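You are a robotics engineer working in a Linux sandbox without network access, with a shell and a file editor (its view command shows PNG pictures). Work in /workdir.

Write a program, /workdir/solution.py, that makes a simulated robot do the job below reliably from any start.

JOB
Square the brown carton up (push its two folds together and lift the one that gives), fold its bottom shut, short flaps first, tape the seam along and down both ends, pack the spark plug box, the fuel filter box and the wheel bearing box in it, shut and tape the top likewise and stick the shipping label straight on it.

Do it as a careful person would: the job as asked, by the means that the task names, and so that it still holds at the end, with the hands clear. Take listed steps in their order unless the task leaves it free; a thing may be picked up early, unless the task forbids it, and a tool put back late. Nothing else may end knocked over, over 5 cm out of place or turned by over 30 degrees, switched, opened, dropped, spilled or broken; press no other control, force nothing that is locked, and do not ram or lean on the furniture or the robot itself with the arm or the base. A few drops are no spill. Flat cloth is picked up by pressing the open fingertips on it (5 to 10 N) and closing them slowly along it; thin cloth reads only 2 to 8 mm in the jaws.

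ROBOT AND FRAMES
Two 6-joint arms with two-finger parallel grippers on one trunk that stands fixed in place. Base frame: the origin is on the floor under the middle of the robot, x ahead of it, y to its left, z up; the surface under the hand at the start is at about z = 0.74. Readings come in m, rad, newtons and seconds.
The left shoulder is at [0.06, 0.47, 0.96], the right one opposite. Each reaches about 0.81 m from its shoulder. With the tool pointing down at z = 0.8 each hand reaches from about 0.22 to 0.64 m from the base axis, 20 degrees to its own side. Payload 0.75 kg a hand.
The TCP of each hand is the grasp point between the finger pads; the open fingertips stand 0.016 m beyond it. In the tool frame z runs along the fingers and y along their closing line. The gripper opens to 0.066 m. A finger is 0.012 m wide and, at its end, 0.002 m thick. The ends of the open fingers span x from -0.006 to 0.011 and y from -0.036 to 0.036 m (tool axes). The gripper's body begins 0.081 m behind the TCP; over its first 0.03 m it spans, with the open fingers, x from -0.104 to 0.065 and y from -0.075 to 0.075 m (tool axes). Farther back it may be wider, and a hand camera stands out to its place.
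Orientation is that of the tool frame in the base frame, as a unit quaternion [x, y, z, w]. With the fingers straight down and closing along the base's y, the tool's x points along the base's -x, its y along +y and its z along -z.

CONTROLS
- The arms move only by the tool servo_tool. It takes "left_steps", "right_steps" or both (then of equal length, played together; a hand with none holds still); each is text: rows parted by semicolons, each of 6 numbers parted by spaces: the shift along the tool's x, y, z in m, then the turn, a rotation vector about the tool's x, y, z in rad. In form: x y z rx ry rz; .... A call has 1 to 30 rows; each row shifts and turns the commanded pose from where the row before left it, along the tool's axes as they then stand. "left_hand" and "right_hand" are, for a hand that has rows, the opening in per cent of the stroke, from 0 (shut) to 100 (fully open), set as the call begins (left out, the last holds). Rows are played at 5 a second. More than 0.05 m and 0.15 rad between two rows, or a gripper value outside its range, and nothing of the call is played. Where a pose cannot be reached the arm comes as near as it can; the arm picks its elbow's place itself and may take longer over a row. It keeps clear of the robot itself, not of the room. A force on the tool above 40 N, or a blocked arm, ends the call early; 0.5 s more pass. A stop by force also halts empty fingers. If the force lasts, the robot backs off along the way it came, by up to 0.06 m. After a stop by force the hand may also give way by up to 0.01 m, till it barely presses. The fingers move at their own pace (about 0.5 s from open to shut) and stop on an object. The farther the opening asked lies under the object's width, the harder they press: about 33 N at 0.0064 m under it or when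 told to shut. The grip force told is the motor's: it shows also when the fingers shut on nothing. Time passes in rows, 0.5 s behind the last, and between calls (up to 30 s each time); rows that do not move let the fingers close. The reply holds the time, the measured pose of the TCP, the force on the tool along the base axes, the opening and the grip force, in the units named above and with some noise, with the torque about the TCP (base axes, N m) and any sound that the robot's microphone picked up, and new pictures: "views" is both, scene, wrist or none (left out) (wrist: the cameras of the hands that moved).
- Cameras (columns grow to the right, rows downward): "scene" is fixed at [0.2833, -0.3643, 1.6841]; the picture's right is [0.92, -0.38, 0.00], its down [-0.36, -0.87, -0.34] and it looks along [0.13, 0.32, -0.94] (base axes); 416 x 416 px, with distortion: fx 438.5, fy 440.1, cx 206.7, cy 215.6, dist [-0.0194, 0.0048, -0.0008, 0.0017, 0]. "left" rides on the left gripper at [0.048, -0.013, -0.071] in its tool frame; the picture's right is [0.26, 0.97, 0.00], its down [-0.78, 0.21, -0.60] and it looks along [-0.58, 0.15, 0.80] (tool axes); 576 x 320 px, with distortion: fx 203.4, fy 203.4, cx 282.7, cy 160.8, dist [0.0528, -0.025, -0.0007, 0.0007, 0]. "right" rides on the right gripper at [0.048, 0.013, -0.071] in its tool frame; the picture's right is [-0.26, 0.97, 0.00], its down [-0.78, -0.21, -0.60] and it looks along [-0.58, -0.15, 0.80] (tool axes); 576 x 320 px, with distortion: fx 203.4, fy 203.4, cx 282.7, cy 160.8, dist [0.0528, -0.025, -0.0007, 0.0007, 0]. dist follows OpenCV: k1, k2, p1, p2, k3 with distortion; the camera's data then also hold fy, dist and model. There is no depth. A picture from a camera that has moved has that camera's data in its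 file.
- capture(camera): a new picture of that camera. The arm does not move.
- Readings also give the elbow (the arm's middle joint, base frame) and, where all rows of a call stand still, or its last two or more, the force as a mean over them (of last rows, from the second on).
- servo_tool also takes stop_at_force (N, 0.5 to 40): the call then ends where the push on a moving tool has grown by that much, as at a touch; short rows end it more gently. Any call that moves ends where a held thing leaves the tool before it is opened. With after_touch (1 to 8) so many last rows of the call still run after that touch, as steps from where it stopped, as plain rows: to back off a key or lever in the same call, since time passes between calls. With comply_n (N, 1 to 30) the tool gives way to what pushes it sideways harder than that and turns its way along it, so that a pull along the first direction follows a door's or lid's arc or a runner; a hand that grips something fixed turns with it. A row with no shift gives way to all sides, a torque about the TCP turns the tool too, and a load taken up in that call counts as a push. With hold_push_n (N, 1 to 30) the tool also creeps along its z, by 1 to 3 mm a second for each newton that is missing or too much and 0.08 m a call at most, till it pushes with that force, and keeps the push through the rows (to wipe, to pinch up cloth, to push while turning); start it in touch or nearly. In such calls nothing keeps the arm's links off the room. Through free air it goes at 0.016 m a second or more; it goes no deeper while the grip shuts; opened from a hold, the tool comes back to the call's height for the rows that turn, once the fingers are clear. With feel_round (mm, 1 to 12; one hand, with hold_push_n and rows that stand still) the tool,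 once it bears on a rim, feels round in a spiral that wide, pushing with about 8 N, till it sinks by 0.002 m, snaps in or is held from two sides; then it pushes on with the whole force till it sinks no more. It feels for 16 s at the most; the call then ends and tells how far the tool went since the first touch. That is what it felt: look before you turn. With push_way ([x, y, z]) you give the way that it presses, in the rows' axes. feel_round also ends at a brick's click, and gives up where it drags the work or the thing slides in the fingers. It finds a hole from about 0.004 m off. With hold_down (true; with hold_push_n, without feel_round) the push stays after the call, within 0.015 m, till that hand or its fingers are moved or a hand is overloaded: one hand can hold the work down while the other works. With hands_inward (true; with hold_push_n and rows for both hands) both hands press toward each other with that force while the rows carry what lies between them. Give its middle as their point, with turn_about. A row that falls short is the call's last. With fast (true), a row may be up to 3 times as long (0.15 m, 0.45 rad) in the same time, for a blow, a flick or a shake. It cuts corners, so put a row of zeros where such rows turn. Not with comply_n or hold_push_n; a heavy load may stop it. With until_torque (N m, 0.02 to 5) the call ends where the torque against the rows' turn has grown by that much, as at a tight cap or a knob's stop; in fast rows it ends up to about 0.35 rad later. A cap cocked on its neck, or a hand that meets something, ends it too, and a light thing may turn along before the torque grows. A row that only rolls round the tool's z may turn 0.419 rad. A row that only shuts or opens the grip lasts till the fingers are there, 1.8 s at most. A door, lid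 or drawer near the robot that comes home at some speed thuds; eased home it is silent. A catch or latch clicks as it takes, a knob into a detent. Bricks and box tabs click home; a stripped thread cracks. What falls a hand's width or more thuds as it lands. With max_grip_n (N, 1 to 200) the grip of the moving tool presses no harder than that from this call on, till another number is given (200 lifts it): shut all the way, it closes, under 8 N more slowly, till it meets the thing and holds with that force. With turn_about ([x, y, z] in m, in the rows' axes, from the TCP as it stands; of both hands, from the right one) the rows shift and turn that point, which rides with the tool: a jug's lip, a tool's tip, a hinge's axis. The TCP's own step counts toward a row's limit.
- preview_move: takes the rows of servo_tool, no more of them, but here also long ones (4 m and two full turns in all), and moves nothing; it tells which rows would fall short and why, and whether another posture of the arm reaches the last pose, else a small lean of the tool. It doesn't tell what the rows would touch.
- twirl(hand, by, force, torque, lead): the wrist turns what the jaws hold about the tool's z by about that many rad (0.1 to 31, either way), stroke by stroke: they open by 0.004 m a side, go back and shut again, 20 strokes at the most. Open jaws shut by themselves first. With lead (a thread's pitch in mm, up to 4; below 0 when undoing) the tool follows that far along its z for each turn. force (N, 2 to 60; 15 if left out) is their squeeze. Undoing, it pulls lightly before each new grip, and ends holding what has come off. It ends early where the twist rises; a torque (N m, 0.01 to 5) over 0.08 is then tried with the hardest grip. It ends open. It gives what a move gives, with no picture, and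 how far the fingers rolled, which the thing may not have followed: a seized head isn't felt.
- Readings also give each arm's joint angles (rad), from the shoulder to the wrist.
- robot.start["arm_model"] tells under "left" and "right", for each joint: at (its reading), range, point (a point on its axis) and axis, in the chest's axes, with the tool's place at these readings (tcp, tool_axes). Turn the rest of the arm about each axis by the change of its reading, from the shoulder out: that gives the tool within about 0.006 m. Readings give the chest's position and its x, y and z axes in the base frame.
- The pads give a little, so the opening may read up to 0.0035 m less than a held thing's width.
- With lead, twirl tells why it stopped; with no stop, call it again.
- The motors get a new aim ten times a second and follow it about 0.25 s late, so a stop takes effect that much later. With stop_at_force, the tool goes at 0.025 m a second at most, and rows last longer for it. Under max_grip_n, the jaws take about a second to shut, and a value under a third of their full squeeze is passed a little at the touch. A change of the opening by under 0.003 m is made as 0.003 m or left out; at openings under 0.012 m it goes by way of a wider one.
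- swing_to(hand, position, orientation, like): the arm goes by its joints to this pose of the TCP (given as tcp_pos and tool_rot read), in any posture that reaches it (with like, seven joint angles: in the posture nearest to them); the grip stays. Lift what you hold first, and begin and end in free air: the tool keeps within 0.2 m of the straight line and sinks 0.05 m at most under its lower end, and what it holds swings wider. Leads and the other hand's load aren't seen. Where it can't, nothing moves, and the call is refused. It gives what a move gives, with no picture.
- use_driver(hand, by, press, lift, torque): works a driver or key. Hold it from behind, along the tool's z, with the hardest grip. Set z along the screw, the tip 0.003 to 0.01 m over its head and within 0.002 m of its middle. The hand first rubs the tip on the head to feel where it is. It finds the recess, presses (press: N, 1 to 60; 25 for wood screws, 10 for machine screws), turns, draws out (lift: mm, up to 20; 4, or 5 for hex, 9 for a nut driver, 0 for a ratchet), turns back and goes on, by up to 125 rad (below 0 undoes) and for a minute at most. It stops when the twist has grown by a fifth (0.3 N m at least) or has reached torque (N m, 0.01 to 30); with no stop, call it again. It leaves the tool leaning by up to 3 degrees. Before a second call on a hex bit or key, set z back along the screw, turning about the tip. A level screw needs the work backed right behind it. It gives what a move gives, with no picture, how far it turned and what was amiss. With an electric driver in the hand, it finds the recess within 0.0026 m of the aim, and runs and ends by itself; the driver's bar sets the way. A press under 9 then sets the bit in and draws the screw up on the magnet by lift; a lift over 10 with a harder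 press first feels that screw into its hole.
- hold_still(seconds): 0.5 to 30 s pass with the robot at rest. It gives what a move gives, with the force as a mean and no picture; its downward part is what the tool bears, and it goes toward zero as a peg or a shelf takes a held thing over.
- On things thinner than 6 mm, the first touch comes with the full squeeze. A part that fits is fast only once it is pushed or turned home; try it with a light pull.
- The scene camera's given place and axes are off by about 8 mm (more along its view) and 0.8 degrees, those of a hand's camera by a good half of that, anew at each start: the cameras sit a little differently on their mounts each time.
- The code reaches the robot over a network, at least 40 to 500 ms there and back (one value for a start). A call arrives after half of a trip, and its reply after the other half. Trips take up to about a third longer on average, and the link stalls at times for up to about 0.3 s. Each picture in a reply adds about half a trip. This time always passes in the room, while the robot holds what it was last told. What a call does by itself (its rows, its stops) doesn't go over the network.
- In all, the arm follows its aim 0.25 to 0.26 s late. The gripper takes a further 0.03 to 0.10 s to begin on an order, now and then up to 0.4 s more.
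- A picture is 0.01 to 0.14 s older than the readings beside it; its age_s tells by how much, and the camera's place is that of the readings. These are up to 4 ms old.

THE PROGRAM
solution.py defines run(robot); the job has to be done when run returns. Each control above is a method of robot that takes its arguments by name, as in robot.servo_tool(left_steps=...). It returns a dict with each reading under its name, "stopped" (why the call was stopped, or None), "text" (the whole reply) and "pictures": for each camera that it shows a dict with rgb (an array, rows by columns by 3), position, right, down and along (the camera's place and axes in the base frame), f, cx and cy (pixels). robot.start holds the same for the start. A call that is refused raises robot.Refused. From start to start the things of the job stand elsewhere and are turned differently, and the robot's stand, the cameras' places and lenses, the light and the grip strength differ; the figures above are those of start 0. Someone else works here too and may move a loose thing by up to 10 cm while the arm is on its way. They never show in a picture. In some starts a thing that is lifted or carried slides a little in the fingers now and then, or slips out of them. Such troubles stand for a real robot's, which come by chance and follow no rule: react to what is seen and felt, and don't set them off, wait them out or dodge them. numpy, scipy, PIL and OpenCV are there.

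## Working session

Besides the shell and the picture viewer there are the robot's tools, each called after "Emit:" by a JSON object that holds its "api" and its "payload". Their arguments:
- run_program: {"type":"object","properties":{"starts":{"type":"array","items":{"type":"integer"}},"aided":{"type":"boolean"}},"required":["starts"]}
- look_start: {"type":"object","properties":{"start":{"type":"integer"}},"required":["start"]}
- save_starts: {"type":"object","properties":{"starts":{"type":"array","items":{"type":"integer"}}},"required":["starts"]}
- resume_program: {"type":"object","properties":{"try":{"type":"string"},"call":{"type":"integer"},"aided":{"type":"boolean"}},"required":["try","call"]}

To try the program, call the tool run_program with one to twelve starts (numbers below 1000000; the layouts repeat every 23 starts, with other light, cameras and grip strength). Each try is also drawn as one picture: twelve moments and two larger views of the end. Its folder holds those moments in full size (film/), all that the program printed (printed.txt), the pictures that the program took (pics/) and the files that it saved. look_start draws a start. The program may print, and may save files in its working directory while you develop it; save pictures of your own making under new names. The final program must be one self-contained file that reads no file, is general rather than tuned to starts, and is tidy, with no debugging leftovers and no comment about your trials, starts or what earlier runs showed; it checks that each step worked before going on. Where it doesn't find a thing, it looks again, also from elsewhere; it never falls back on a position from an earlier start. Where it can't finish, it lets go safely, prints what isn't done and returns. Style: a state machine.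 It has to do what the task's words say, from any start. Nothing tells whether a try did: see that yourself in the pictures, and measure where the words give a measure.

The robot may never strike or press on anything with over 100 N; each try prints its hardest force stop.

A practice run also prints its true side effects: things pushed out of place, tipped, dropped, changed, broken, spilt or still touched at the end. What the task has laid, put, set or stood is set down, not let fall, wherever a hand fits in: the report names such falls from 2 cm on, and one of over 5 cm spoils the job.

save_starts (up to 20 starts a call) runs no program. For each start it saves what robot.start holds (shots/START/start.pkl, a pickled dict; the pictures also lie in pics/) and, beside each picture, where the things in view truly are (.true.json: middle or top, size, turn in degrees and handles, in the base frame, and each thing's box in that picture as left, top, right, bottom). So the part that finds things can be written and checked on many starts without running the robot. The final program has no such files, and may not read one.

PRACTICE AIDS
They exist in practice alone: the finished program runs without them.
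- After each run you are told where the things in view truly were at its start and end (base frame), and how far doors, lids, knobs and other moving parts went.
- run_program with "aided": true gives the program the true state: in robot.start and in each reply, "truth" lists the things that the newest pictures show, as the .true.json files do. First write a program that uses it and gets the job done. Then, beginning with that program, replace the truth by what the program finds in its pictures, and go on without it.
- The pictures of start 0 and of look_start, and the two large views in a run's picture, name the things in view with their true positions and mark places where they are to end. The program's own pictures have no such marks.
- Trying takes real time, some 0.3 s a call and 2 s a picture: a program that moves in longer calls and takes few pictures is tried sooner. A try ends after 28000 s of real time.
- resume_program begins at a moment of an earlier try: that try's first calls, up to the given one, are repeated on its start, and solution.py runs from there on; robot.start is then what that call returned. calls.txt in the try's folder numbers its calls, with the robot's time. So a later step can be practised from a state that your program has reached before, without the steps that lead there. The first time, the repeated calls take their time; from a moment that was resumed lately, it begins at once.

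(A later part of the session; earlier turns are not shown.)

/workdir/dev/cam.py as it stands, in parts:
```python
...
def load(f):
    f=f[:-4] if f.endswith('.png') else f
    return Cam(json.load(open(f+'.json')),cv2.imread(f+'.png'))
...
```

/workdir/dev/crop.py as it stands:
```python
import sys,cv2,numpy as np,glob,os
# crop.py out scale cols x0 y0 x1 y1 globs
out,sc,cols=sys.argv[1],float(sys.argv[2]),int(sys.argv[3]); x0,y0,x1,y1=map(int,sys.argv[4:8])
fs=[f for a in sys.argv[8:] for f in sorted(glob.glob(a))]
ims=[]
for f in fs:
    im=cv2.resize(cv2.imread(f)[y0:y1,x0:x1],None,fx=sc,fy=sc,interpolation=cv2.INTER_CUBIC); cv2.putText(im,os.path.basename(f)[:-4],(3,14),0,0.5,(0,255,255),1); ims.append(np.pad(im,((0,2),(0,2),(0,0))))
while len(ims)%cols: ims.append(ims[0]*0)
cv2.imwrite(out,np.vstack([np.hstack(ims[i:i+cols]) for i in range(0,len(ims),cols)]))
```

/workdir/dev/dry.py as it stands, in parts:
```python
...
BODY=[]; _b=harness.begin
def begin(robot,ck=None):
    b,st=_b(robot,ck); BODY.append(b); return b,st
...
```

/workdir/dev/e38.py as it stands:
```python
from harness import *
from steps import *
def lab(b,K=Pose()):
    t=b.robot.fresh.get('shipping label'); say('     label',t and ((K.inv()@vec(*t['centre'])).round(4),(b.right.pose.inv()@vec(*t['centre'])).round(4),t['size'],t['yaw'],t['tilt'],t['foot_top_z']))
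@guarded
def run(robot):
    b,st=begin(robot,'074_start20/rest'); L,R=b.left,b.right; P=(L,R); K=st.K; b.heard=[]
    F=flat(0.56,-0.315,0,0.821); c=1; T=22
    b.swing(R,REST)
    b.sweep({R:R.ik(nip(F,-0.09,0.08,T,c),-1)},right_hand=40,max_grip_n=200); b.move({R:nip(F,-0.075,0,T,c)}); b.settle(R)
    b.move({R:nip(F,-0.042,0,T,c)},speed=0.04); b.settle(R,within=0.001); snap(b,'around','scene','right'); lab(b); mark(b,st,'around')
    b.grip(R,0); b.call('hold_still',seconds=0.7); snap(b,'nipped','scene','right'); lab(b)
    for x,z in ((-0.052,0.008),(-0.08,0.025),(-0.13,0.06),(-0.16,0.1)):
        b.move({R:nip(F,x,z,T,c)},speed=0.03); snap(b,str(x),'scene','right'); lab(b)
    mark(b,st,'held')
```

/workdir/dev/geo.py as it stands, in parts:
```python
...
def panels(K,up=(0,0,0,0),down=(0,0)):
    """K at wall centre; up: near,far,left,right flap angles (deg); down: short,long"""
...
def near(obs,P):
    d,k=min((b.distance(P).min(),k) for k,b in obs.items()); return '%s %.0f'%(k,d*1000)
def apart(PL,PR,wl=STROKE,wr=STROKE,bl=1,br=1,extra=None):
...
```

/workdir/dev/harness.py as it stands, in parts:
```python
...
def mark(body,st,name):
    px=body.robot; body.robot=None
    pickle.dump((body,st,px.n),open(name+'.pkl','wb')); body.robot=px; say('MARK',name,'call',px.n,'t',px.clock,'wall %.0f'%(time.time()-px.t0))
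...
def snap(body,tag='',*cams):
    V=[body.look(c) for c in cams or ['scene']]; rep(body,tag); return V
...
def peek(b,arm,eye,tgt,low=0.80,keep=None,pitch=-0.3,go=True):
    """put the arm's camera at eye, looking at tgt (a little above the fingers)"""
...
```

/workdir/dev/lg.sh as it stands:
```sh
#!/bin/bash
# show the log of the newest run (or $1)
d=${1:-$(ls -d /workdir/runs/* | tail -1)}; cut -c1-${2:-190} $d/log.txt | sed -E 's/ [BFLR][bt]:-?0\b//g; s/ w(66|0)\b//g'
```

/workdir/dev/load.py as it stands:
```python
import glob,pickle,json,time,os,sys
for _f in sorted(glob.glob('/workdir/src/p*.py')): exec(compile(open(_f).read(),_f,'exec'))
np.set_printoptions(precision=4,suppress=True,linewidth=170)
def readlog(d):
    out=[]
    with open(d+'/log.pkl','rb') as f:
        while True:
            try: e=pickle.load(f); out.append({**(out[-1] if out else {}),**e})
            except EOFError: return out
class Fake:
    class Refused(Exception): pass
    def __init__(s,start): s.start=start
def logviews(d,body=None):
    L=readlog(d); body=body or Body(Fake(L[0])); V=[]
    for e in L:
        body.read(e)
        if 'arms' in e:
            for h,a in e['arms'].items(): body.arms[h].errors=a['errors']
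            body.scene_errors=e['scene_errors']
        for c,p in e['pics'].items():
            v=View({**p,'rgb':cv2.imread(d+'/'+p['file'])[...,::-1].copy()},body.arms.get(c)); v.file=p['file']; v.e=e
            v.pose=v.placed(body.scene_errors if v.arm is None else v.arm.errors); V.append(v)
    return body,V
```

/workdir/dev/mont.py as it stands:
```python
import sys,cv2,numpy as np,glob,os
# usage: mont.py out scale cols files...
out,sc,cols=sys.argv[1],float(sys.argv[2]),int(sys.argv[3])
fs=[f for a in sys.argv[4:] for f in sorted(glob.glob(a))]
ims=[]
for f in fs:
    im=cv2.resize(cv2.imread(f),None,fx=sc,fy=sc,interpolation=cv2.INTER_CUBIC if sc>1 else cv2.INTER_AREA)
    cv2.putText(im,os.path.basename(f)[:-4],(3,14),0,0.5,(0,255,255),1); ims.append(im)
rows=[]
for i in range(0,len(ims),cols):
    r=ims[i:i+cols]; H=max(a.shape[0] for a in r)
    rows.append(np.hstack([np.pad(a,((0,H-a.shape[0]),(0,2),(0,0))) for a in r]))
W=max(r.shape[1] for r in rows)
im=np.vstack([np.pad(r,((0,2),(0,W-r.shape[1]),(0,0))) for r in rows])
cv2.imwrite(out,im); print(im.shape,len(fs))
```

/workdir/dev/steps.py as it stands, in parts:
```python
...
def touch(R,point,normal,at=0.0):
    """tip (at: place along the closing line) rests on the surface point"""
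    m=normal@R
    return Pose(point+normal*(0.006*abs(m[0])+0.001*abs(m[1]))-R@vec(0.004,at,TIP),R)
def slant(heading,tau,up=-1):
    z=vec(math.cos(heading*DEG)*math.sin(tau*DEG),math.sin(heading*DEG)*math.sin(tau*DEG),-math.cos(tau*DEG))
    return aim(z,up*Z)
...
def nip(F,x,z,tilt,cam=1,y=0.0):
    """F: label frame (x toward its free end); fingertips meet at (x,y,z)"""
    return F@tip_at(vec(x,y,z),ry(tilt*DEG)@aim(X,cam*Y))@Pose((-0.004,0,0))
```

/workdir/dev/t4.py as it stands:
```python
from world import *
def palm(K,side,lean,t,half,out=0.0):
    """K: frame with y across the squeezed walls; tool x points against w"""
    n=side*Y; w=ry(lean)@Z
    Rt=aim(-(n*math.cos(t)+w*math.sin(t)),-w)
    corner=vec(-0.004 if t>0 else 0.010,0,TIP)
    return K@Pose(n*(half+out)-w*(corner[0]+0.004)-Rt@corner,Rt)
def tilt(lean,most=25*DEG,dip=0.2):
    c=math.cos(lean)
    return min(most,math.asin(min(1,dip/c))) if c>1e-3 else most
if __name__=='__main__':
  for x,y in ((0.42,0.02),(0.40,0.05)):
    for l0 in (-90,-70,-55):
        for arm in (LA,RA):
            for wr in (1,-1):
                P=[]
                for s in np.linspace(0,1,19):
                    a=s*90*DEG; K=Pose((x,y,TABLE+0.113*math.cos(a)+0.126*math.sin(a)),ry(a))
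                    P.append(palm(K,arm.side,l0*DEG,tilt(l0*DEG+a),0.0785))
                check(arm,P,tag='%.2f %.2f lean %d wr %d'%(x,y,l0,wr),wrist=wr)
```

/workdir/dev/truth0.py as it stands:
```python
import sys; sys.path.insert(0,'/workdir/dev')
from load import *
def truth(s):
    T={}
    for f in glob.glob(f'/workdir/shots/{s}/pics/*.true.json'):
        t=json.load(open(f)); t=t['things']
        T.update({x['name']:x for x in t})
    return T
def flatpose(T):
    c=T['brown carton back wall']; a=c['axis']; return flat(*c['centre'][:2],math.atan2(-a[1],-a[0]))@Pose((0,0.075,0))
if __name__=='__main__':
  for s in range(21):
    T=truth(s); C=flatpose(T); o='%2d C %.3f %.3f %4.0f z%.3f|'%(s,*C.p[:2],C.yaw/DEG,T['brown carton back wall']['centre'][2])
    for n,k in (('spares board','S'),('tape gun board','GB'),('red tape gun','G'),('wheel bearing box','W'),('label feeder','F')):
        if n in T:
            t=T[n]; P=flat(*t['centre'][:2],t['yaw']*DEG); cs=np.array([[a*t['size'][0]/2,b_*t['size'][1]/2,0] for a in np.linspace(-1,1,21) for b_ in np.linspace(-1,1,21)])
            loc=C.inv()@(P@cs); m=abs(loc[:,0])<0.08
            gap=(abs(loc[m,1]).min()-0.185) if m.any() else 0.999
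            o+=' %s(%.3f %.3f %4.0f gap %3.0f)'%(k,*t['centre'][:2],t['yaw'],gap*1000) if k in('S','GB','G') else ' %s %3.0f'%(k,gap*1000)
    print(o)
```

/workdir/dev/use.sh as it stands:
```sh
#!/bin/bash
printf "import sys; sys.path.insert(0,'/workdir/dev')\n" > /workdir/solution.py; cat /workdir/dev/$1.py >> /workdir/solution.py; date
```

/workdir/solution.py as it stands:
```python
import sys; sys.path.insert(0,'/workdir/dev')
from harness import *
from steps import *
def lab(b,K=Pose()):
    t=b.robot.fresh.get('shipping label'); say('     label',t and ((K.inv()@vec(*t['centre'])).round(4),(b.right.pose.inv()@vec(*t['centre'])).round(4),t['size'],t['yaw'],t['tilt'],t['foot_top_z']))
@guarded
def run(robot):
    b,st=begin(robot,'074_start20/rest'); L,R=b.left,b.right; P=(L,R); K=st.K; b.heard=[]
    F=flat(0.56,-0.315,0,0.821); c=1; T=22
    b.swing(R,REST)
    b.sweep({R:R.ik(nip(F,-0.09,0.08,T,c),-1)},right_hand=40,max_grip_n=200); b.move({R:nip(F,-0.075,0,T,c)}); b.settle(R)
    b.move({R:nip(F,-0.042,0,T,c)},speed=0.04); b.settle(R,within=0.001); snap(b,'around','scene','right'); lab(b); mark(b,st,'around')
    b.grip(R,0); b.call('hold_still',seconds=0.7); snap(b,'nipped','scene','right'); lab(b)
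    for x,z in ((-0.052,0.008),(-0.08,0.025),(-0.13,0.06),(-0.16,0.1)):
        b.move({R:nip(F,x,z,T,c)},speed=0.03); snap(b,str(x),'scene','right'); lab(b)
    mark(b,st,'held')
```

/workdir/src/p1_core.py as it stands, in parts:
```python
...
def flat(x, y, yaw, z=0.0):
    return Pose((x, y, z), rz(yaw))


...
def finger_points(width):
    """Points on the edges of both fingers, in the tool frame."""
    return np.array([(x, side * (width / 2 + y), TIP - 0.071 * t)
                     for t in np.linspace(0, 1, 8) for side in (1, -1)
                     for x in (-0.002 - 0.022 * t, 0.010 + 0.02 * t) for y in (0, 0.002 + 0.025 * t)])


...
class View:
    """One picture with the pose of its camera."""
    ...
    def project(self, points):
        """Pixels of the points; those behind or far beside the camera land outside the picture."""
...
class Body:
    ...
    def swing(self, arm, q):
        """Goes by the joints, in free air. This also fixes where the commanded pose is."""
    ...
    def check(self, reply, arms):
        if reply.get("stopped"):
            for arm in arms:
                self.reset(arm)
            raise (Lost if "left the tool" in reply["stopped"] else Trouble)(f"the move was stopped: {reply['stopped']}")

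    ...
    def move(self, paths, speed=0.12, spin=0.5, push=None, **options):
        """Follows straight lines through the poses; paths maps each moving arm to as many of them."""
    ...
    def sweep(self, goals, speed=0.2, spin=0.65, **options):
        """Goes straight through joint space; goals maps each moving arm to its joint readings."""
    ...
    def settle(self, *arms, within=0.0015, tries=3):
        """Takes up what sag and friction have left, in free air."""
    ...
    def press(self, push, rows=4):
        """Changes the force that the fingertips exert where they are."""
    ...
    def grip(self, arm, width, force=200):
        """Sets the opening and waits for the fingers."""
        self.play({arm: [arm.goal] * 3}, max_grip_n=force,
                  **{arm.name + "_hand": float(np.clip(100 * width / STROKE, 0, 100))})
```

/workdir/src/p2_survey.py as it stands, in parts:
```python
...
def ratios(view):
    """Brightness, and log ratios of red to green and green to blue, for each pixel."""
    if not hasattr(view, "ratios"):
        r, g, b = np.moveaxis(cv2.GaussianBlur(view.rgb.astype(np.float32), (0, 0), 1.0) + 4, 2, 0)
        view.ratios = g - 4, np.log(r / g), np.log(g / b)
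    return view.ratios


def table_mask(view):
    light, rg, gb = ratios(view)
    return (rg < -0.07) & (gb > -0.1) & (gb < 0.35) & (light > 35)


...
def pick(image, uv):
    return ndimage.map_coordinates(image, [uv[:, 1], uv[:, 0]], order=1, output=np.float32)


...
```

View /workdir/v/a.png

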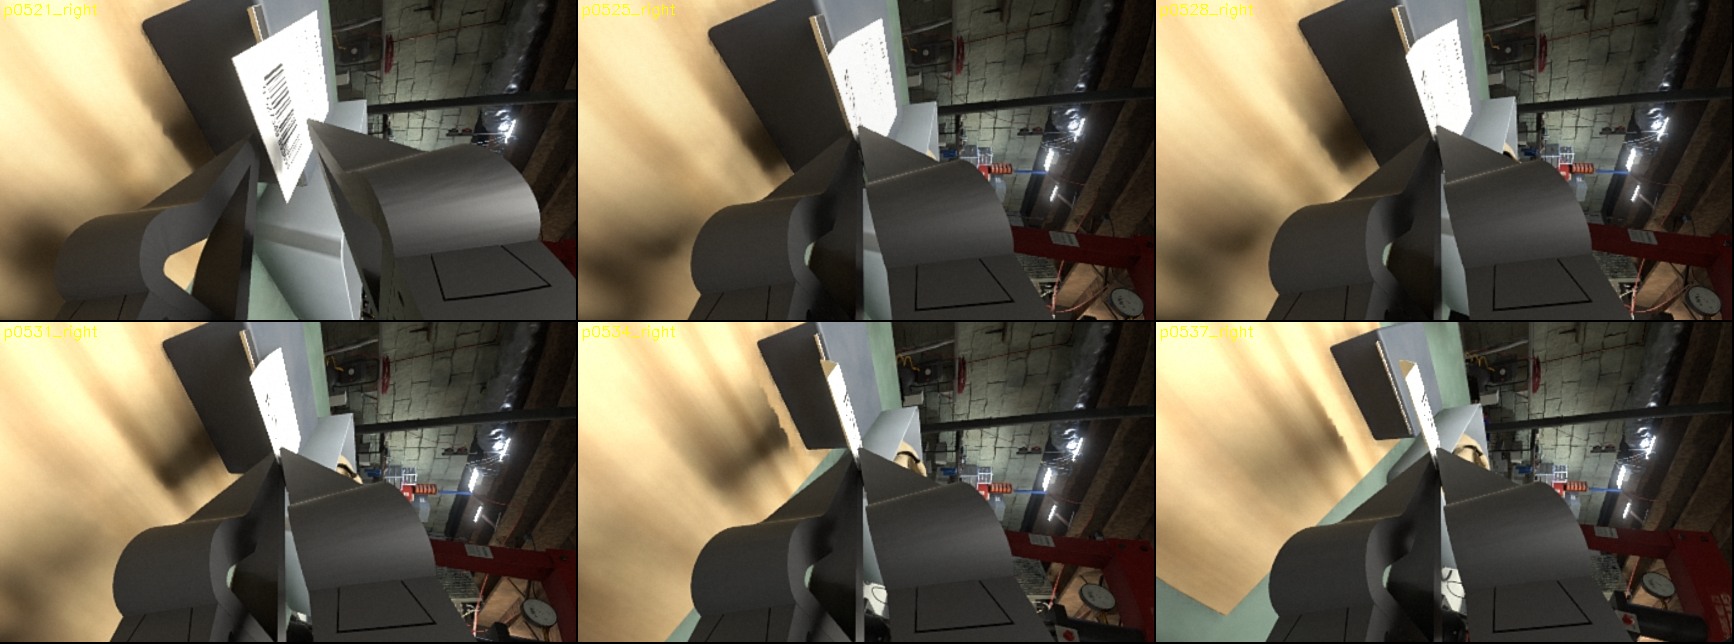

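View /workdir/v/b.png

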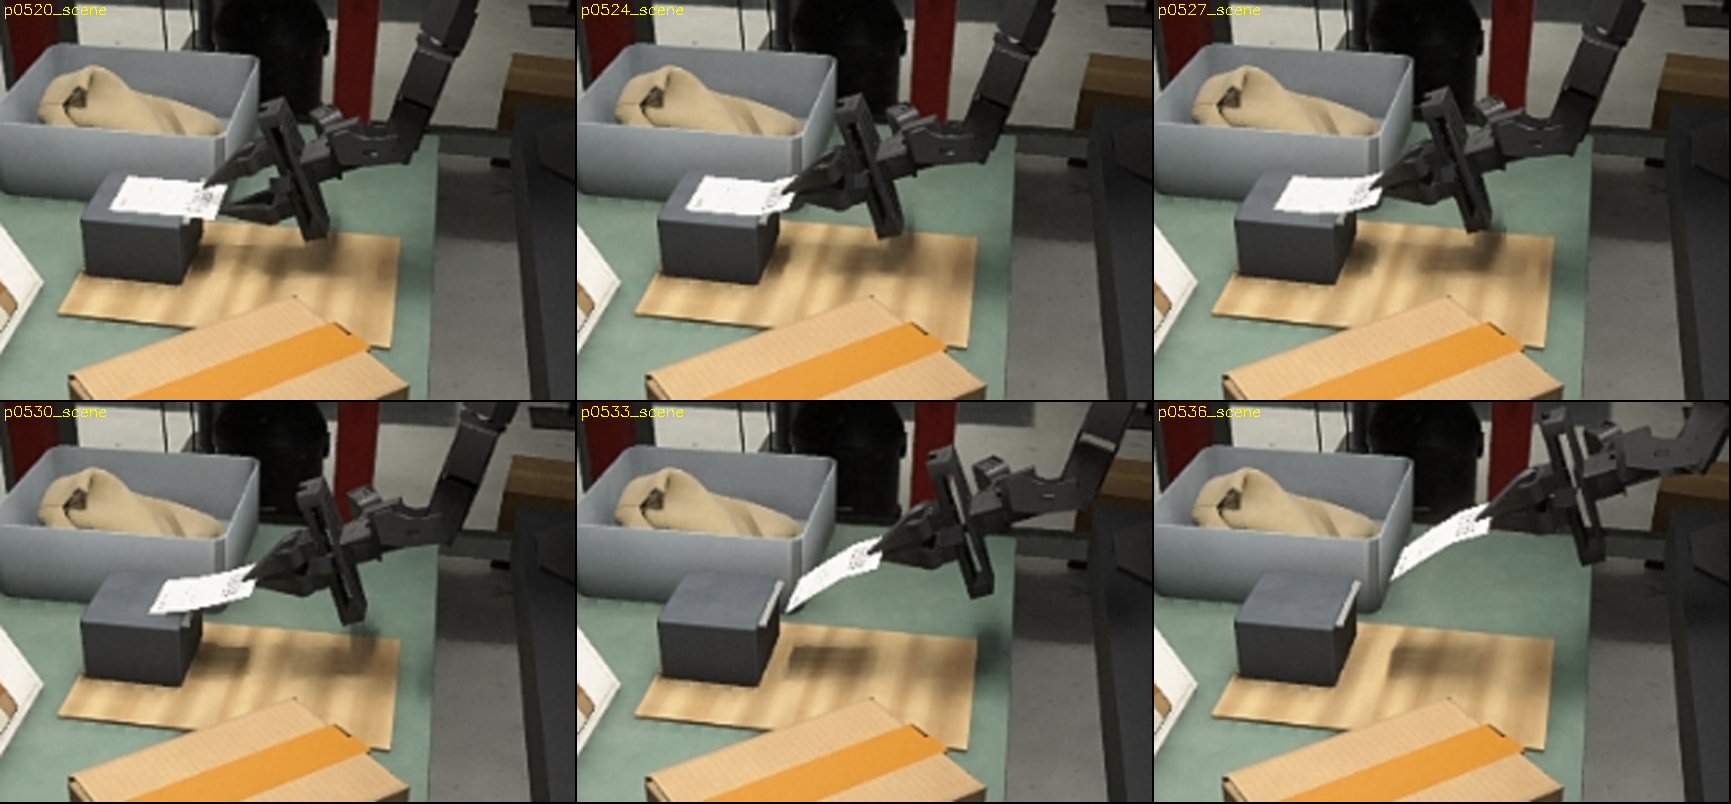

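```bash
cd /workdir; cat > dev/e39.py <<'EOF'
from harness import *
from steps import *
from e38 import lab
def rub(K,x,y,z=0.0): return K@touch(slant(-90,35),vec(x,y,0.0528+z),Z)
@guarded
def run(robot):
    b,st=begin(robot,'075_start20/held'); L,R=b.left,b.right; P=(L,R); K=st.K; b.heard=[]
    c=1; T=22; y=-0.028; top=0.0523
    def see(t): snap(b,t); lab(b,K)
    b.move({R:[nip(K,-0.09,top+0.12,T,c,y-0.05),nip(K,-0.024,top+0.07,T,c,y)]}); b.settle(R); see('above')
    b.move({R:[nip(K,x,top+z,T,c,y) for x,z in ((-0.024,0.054),(-0.033,0.04))]},speed=0.025); see('touch')
    b.move({R:[nip(K,x,top+z,T,c,y) for x,z in ((-0.039,0.025),(-0.042,0.01))]},speed=0.025); b.settle(R); see('laid'); mark(b,st,'laid')
    b.swing(L,REST); b.sweep({L:L.ik(rub(K,0.02,y,0.08))},left_hand=55); b.move({L:rub(K,0.02,y,0.012)}); b.settle(L)
    b.move({L:rub(K,0.02,y)},speed=0.02); b.press({L:-8*Z}); see('pressed'); mark(b,st,'pressed')
    b.grip(R,0.008); see('opened')
    b.move({R:nip(K,-0.062,top+0.008,T,c,y)},speed=0.02); see('out')
    b.move({R:nip(K,-0.1,top+0.04,T,c,y)},speed=0.04); see('away'); mark(b,st,'away')
    b.sweep({R:REST})
    b.move({L:rub(K,-0.03,y)},speed=0.03); see('wiped')
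    b.press({L:0*Z}); b.move({L:rub(K,-0.03,y,0.06)}); b.sweep({L:REST}); see('end'); mark(b,st,'end')
    peek(b,L,K@vec(0,0.13,0.13),K@vec(0,-0.02,0.05),low=0.86); lab(b,K)
EOF
python3 dev/dry.py e39 | grep -v label; cd dev; cat > t29.py <<'EOF'
from e39 import *
K=flat(0.4258,0.0148,42*DEG,0.7923); y=-.028
for x in (0.04,0.02,-0.03):
  for yy in (-.055,-.028,0): check(LA,[rub(K,x,yy)]); 
print(apart(rub(K,0.02,y),nip(K,-0.042,0.0623,22,1,y),0.036,0,br=-1), near(panels(K,(90,90,90,90),(90,90)),nip(K,-0.042,0.0623,22,1,y)@BODY),near(panels(K,(90,90,90,90),(90,90)),nip(K,-0.042,0.0623,22,1,y)@finger_points(.008)))
EOF
python3 t29.py; cd ..; dev/use.sh e39
```

```text
MARK laid call 543 t 10.8 wall 0
MARK pressed call 549 t 21.6 wall 0
MARK away call 555 t 29.6 wall 0
MARK end call 562 t 45.8 wall 0
 left room 25 jump 0 [47. 41. 72.  1. 32. -1.] [47. 41. 72.  1. 32. -1.] {}
 left room 20 jump 0 [47. 36. 82.  1. 27. -2.] [47. 36. 82.  1. 27. -2.] {}
 left room 16 jump 0 [47. 31. 90.  1. 23. -2.] [47. 31. 90.  1. 23. -2.] {}
 left room 25 jump 0 [49. 41. 72. -2. 32.  2.] [49. 41. 72. -2. 32.  2.] {}
 left room 20 jump 0 [49. 36. 82. -2. 27.  3.] [49. 36. 82. -2. 27.  3.] {}
 left room 17 jump 0 [50. 31. 90. -2. 23.  3.] [50. 31. 90. -2. 23.  3.] {}
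 left room 26 jump 0 [55. 42. 71. -7. 33. 12.] [55. 42. 71. -7. 33. 12.] {}
 left room 21 jump 0 [55. 37. 80. -9. 28. 14.] [55. 37. 80. -9. 28. 14.] {}
 left room 18 jump 0 [ 56.  32.  89. -11.  25.  16.] [ 56.  32.  89. -11.  25.  16.] {}
0.03740696121664629 nearF 25 rightF 2
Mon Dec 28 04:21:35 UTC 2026
```

Emit:
{"api": "resume_program", "payload": {"try": "075_start20", "call": 537, "aided": true}}

```text
start 20: the program ran to its end; ended at 942 s after 29 calls; force stops 0; side effects: none; picture: runs/076_start20/film.png
truly, at the start (base frame, m): brown carton middle [0.465, 0.105, 0.742], turned -90.0 degrees; spark plug box middle [0.355, -0.325, 0.759], turned -90.0 degrees; brown carton inside top [0.42, 0.105, 0.818], turned -90.0 degrees; fuel filter box middle [0.43, -0.35, 0.763], turned -90.0 degrees; wheel bearing box middle [0.435, -0.24, 0.758], turned -90.0 degrees; shipping label middle [0.56, -0.315, 0.821], turned -90.0 degrees; spares board middle [0.48, -0.295, 0.743], turned -90.0 degrees; label feeder middle [0.586, -0.315, 0.783], turned -90.0 degrees; brown carton left bottom flap middle [0.38, 0.14, 0.748], turned to 0.0 degrees (shut 90.0, open 0.0); brown carton front bottom flap middle [0.376, 0.105, 0.742], turned to 0.0 degrees (shut 90.0, open 0.0); brown carton left wall middle [0.465, 0.14, 0.748], turned to 2.0 degrees (shut 90.0, open 0.0); brown carton back bottom flap middle [0.376, -0.045, 0.751], turned to 0.0 degrees (shut 90.0, open 0.0); brown carton back wall middle [0.465, -0.045, 0.751], turned to 178.0 degrees (shut 90.0, open 0.0); brown carton right bottom flap middle [0.38, -0.08, 0.744], turned to -0.0 degrees (shut 90.0, open 0.0); brown carton left top flap middle [0.55, 0.14, 0.748],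 turned to 0.0 degrees (shut 90.0, open 0.0); brown carton front top flap middle [0.554, 0.105, 0.742], turned to 0.0 degrees (shut 90.0, open 0.0)
truly, at the end (base frame, m): brown carton middle [0.352, 0.051, 0.792], turned 40.0 degrees; shipping label middle [0.422, -0.031, 0.846], turned -50.0 degrees; brown carton front top flap middle [0.377, 0.022, 0.843], turned to 90.2 degrees (shut 90.0, open 0.0); brown carton right top flap middle [0.461, 0.041, 0.839], turned to 90.0 degrees (shut 90.0, open 0.0); brown carton back top flap middle [0.431, -0.034, 0.843], turned to 90.3 degrees (shut 90.0, open 0.0); brown carton right wall middle [0.489, 0.066, 0.792], turned to 87.8 degrees (shut 90.0, open 0.0); brown carton left top flap middle [0.347, -0.053, 0.839], turned to 90.0 degrees (shut 90.0, open 0.0); brown carton back wall middle [0.456, -0.063, 0.792], turned to 92.2 degrees (shut 90.0, open 0.0); brown carton left wall middle [0.319, -0.078, 0.792], turned to 87.8 degrees (shut 90.0, open 0.0); red tape gun middle [0.479, 0.339, 0.775], turned 0.0 degrees; tape gun board middle [0.48, 0.34, 0.743], turned -90.0 degrees; carton leaflet middle [0.785, -0.03, 0.873], turned -90.0 degrees; spares board middle [0.48, -0.295, 0.743], turned -90.0 degrees; label feeder middle [0.586, -0.315, 0.783], turned -90.0 degrees
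truly, parts that move: brown carton left bottom flap turns from 90 (shut) to 0 (open) degrees: 0 at the start, 0 to 0 on the way, 0 at the end; brown carton front bottom flap turns from 90 (shut) to 0 (open) degrees: 0 at the start, 0 to 0 on the way, 0 at the end; brown carton left wall turns from 90 (shut) to 0 (open) degrees: 2 at the start, 2 to 87.8 on the way, 87.8 at the end; brown carton back bottom flap turns from 90 (shut) to 0 (open) degrees: 0 at the start, 0 to 0 on the way, 0 at the end; brown carton back wall turns from 90 (shut) to 0 (open) degrees: 178 at the start, 92.2 to 178 on the way, 92.2 at the end; brown carton right bottom flap turns from 90 (shut) to 0 (open) degrees: -0 at the start, -0 to -0 on the way, -0 at the end; brown carton left top flap turns from 90 (shut) to 0 (open) degrees: 0 at the start, 0 to 90 on the way, 90 at the end; brown carton front top flap turns from 90 (shut) to 0 (open) degrees: 0 at the start, 0 to 90.2 on the way, 90.2 at the end
```

```bash
cd /workdir; dev/lg.sh "" 220 | sed 's/|.*C/C/; s/array//g'; d=$(ls -d runs/* | tail -1); rm v/a.png v/b.png; python3 dev/mont.py v/a.png 1.5 3 "$d/p05[5-9]*t.png"; python3 dev/crop.py v/b.png 2.5 4 130 130 330 280 "$d/p05[4-9]*_scene.png"
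```

```text
540 above l e[-2, 1, -1] F[3, 1, 0] r e[0, 0, 0] F[0, 3, 4] C[0.372, 0.07, 0.792] y42 t90
     label (([ 0.0062, -0.0309,  0.0977]), ([ 0.001 , -0.0118,  0.0535]), [0.076, 0.114, 0.0], -49.0, 36, [0.86, 0.921])
542 touch l e[-2, 1, -1] F[3, 1, 1] r e[0, 0, -1] F[2, 2, 4] C[0.372, 0.07, 0.792] y42 t90
     label (([ 0.0019, -0.0297,  0.0757]), ([ 0.0021, -0.001 ,  0.0542]), [0.076, 0.114, 0.0], -49.0, 26, [0.844, 0.891])
544 laid l e[-2, 1, 0] F[1, 1, 0] r e[0, 0, -1] F[3, 3, 4] C[0.372, 0.07, 0.792] y42 t90
     label (([-0.003 , -0.0306,  0.0607]), ([0.0014, 0.0137, 0.052 ]), [0.076, 0.114, 0.0], -49.0, 1, [0.845, 0.862])
MARK laid call 544 t 904.1 wall 19
550 pressed l e[-1, 1, -4] F[5, -5, 12] w37 r e[-1, 0, -3] F[1, 1, 3] C[0.371, 0.069, 0.792] y42 t90
     label (([-0.0044, -0.0307,  0.0597]), ([0.0006, 0.0148, 0.0514]), [0.076, 0.114, 0.0], -49.0, 0, [0.845, 0.859])
MARK pressed call 550 t 914.3 wall 45
552 opened l e[-1, 1, -5] F[4, -4, 12] w37 r e[-1, 0, -4] F[0, 2, -1] w8 C[0.371, 0.069, 0.792] y42 t90
     label (([-0.0052, -0.03  ,  0.0577]), ([0.0011, 0.0136, 0.0518]), [0.076, 0.114, 0.0], -49.0, 0, [0.844, 0.855])
554 out l e[-1, 1, -4] F[5, -4, 10] w37 r e[-1, 2, 0] F[5, 7, -6] w8 C[0.371, 0.069, 0.792] y42 t90
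     label (([-0.0058, -0.0308,  0.0537]), ([-0.0015,  0.0147,  0.07  ]), [0.076, 0.114, 0.0], -49.0, 0, [0.844, 0.848])
556 away l e[-1, 1, -4] F[4, -4, 11] w37 r e[-1, 0, -1] F[4, 6, -8] w8 C[0.371, 0.069, 0.792] y42 t90
     label (([-0.0058, -0.0308,  0.0537]), ([ 0.0006, -0.0003,  0.118 ]), [0.076, 0.114, 0.0], -49.0, 0, [0.844, 0.848])
MARK away call 556 t 921.1 wall 60
559 wiped l e[5, 5, -4] F[-4, 12, 6] w36 r e[-1, 1, 3] F[4, 2, -4] w8 C[0.352, 0.051, 0.792] y40 t90
     label (([-0.0334, -0.0315,  0.0537]), ([-0.128 ,  0.4895,  0.2195]), [0.076, 0.114, 0.0], -50.0, 0, [0.844, 0.847])
563 end l e[1, -1, 0] F[8, 0, 4] w37 r e[-1, 1, 4] F[3, 0, -1] w8 C[0.352, 0.051, 0.792] y40 t90
     label (([-0.0334, -0.0315,  0.0537]), ([-0.1264,  0.4902,  0.2208]), [0.076, 0.114, 0.0], -50.0, 0, [0.844, 0.847])
MARK end call 563 t 936.1 wall 82
     label (([-0.0334, -0.0315,  0.0537]), ([-0.1262,  0.4902,  0.221 ]), [0.076, 0.114, 0.0], -50.0, 0, [0.844, 0.847])
(482, 866, 3) 1
```

View /workdir/v/b.png

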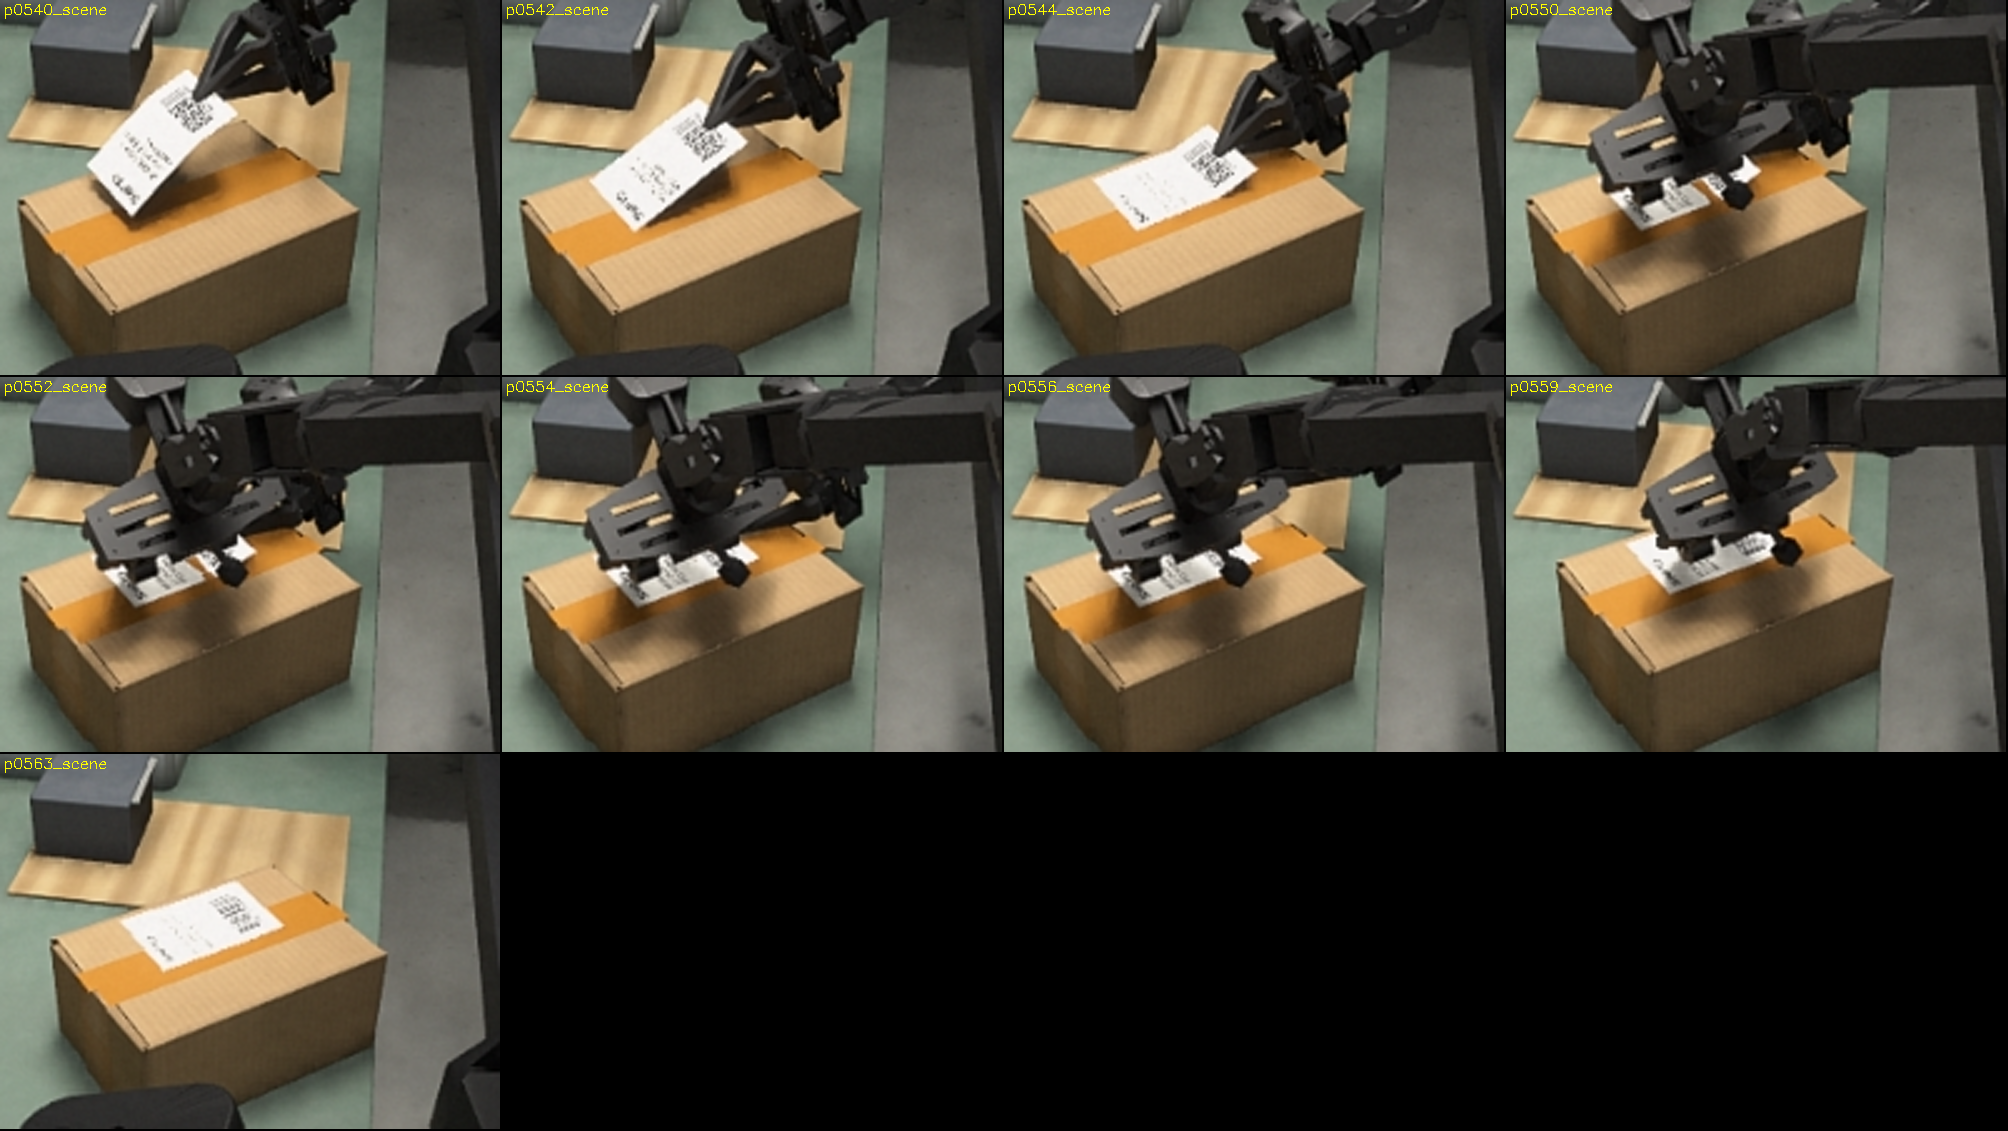

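```bash
cd /workdir
python3 dev/truth0.py; python3 - <<'EOF'
import sys; sys.path.insert(0,'/workdir/dev')
from truth0 import *
names={}
for s in range(23):
    T=truth(s); names[s]=T
    o=[(n,t['centre'],t['yaw'],t['size']) for n,t in T.items() if not any(k in n for k in ('brown','box','board','label','gun'))]
    sc=json.load(open(f'/workdir/shots/{s}/pics/000_scene.json')) if os.path.exists(f'/workdir/shots/{s}/pics/000_scene.json') else {}
    print(s,sc.get('position'),o)
for d in ('070_start20','075_start20'):
    Lg=readlog('/workdir/runs/'+d)
    print([(b['call'],round(b['clock']-a['clock'],1)) for a,b in zip(Lg,Lg[1:]) if b['call'] in('swing_to','capture')])
EOF
```

```text
 0 C 0.471 0.012    7 z0.751| S(0.460 -0.298  -89 gap   8) G(0.501 0.325    0 gap  57) W  39 F  87
 1 C 0.386 -0.009   -3 z0.751| S(0.408 -0.322  -91 gap  15) W  49
 2 C 0.463 0.044   -2 z0.751| S(0.491 -0.282  -91 gap  29) G(0.551 0.339    1 gap  42) W  61 F 999
 3 C 0.397 0.008   12 z0.751| S(0.417 -0.334  -95 gap  33) W  64 F 129
 4 C 0.434 0.024   22 z0.751| S(0.423 -0.320  -88 gap  38) G(0.407 0.333    2 gap  52) W 999 F 110
 5 C 0.427 0.009    2 z0.751| S(0.463 -0.294  -88 gap   9) G(0.536 0.320    3 gap  57) W  40 F  79
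 6 C 0.448 0.027  -16 z0.751| S(0.489 -0.274  -89 gap  -7) G(0.485 0.375    5 gap  90) W  24 F 999
 7 C 0.473 0.024    6 z0.751| S(0.463 -0.275  -88 gap  -2) G(0.590 0.318    0 gap  41) W  29 F  74
 8 C 0.441 0.002   -7 z0.751| S(0.387 -0.370 -176 gap  -2) W 109 F 229
 9 C 0.481 0.013   -6 z0.752| S(0.463 -0.279  -88 gap -12) G(0.533 0.348   -7 gap  91) W  32 F  58
10 C 0.457 -0.003   15 z0.751| S(0.490 -0.336  -92 gap  25) GB(0.492 0.308  -89 gap  32) G(0.491 0.308    1 gap  53) W  56
11 C 0.413 0.042    7 z0.751| S(0.428 -0.268  -86 gap  12) W  44 F  87
12 C 0.419 0.038    6 z0.751| S(0.410 -0.281  -88 gap  19) W  50 F  95
13 C 0.427 0.019   -5 z0.751| S(0.476 -0.281  -92 gap   0) W  31 F 999
14 C 0.458 0.012   -6 z0.751| S(0.472 -0.294  -92 gap   6) W  41 F 999
15 C 0.484 0.002    1 z0.752| S(0.484 -0.276  -86 gap -21) W  15 F  49
16 C 0.486 0.025   -2 z0.751| S(0.485 -0.272  -90 gap  -1) W  34 F  68
17 C 0.443 0.026    5 z0.751| S(0.481 -0.289  -88 gap  17) W  49 F  94
18 C 0.389 0.031  -12 z0.751| S(0.418 -0.285  -88 gap  11) W  47 F 999
19 C 0.397 0.032    5 z0.751| W  46 F  96
20 C 0.465 0.030    0 z0.751| S(0.480 -0.295  -90 gap  30) W  61 F 100
0 [0.2833, -0.3643, 1.6841] []
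1 [0.2382, -0.0285, 1.7585] []
2 [0.2536, 0.2121, 1.6669] []
3 [0.0188, 0.0468, 2.0932] []
4 [-0.0218, 0.0641, 2.0435] []
5 [0.2994, 0.2211, 1.7241] []
6 [0.2625, -0.218, 1.6813] []
7 [0.3099, -0.1882, 1.7198] []
8 [0.2511, 0.0374, 1.7232] []
9 [0.2752, -0.2801, 1.6795] []
10 [0.1764, -0.1151, 1.757] []
11 [0.1229, -0.1524, 1.6962] []
12 [0.0521, -0.3547, 2.0099] []
13 [0.2887, 0.0485, 1.7372] []
14 [0.1934, -0.2344, 1.67] []
15 [0.2849, 0.1262, 1.6838] []
16 [0.2955, 0.1736, 1.6749] []
17 [0.2728, 0.0528, 1.755] []
18 [0.2335, -0.2436, 1.6902] []
19 [0.2125, -0.3587, 1.7311] []
20 [0.32, 0.6175, 1.3275] []
21 [0.2995, -0.205, 1.7189] []
22 [0.2354, -0.0653, 1.7149] []
[('capture', 0.0), ('capture', 0.0), ('swing_to', 2.2), ('swing_to', 1.4), ('capture', 0.0), ('capture', 0.0), ('capture', 0.0), ('capture', 0.0), ('capture', 0.0), ('capture', 0.0), ('capture', 0.0), ('capture', 0.0)]
[('swing_to', 1.0), ('capture', 0.0), ('capture', 0.0), ('capture', 0.0), ('capture', 0.0), ('capture', 0.0), ('capture', 0.0), ('capture', 0.0), ('capture', 0.0), ('capture', 0.0), ('capture', 0.0), ('capture', 0.0), ('capture', 0.0)]
```

```bash
cd /workdir; cat runs/015_start20/solution.py | tail -22; cat > dev/t32.py <<'EOF'
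from truth0 import *
rows={}
for s in range(23):
    st=pickle.load(open(f'/workdir/shots/{s}/start.pkl','rb')); T=truth(s)
    for c,p in st['pictures'].items():
        v=View(p); l,rg,gb=ratios(v); vis={t['name'] for t in json.load(open(f'/workdir/shots/{s}/pics/000_{c}.true.json'))['things']}
        m=table_mask(v); 
        if m.sum()>2000: rows.setdefault('table',[]).append([np.median(a[m]) for a in (l,rg,gb)])
        for n in ('spark plug box','fuel filter box','wheel bearing box','shipping label','brown carton back wall','spares board','label feeder'):
            if n not in vis: continue
            t=T[n]; F=flat(*t['centre'][:2],t['yaw']*DEG,t.get('foot_top_z',[0,t['centre'][2]])[1]); sz=t.get('size',[.2,.09,0])
            P=F@np.array([(a*sz[0]*.4,b*sz[1]*.4,0) for a in np.linspace(-1,1,7) for b in np.linspace(-1,1,7)]); uv=v.project(P)
            if (uv<3).any() or (uv>np.array(l.shape[::-1])-3).any(): continue
            rows.setdefault(n,[]).append([np.median(pick(a,uv)) for a in (l,rg,gb)])
for n,r in rows.items():
    r=np.array(r); print(n,len(r),*[np.percentile(r[:,i],[0,10,50,90,100]).round(2) for i in range(3)])
print({n:(t['size'],t.get('foot_top_z')) for n,t in truth(20).items() if 'box' in n or 'label' in n or 'board' in n})
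for s in range(21):
    T=truth(s)
    if 'spares board' in T:
        t=T['spares board']; S=flat(*t['centre'][:2],(t['yaw']+90)*DEG).inv()
        print(s,*[((S@vec(*T[n]['centre']))[:2].round(3),round(T[n]['yaw']-t['yaw']),T[n]['size'][:2]) if n in T else '-' for n in ('spark plug box','wheel bearing box','label feeder')]) if s%4==0 else 0
EOF
cd dev; python3 t32.py; cd ..; python3 dev/mont.py v/a.png 0.8 6 'shots/*/pics/000_scene.png'
```

```text
def run(robot):
    b,st=begin(robot,'012_start20/open'); L,R=b.left,b.right
    snap(b,'start')
    c=b.robot.truth['brown carton']; yaw=(c['yaw']+90)*DEG; C=flat(*c['centre'][:2],yaw,TABLE)@Pose((0,-0.075,0))
    def fork(side,y,z,tilt):
        Rt=aim(vec(0,-side*math.sin(tilt),-math.cos(tilt)),side*Y)
        return C@Pose(vec(0,y,z+max(0,0.012*math.sin(tilt)-z))-Rt@vec(-0.002,0,TIP),Rt)
    def both(a,out=0,ph=None):
        f=np.interp(a,[35,115],[0,35])*DEG if ph is None else ph*DEG; y0=np.interp(a,[30,90],[-0.035,-0.07]); tl=np.interp(a,[25,70,115],[16,30,38])*DEG
        a*=DEG; s=math.sin(a/2)
        return {L:fork(1,y0+0.22*math.cos(f)+0.002*s+out,0.22*math.sin(f)+0.001,tl),
                R:fork(-1,y0-0.148*math.cos(a-f)-0.003*s-out,-0.001+0.15*math.sin(a-f),8*DEG)}
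    u=C.R[:,1]; last=5
    for a,F in ((8,24),(14,15),(22,9),(30,6),(45,4),(60,3),(75,3),(90,3),(105,3),(115,3)):
        P=[both(x) for x in np.linspace(last,a,4)[1:]]; last=a
        b.move({L:[p[L] for p in P],R:[p[R] for p in P]},speed=0.04,push={L:-F*u-(4 if a<40 else 0)*Z,R:F*u}); rep(b,'a %d'%a)
        if a in (60,90,115): snap(b,''); mark(b,st,'a%d'%a)
    for a in (105,95,85,75):
        b.move(both(a),speed=0.03,push={L:0*u,R:0*u}); rep(b,'back %d'%a)
    snap(b,'75')
    b.move(both(75,0.03,0),speed=0.03); snap(b,'off')
    b.call('hold_still',seconds=5); snap(b,'later'); mark(b,st,'sq')
(1340, 2010, 3) 23Traceback (most recent call last):
  File "/workdir/dev/t32.py", line 11, in <module>
    t=T[n]; F=flat(*t['centre'][:2],t['yaw']*DEG,t.get('foot_top_z',[0,t['centre'][2]])[1]); sz=t.get('size',[.2,.09,0])
                                    ~^^^^^^^
KeyError: 'yaw'
```

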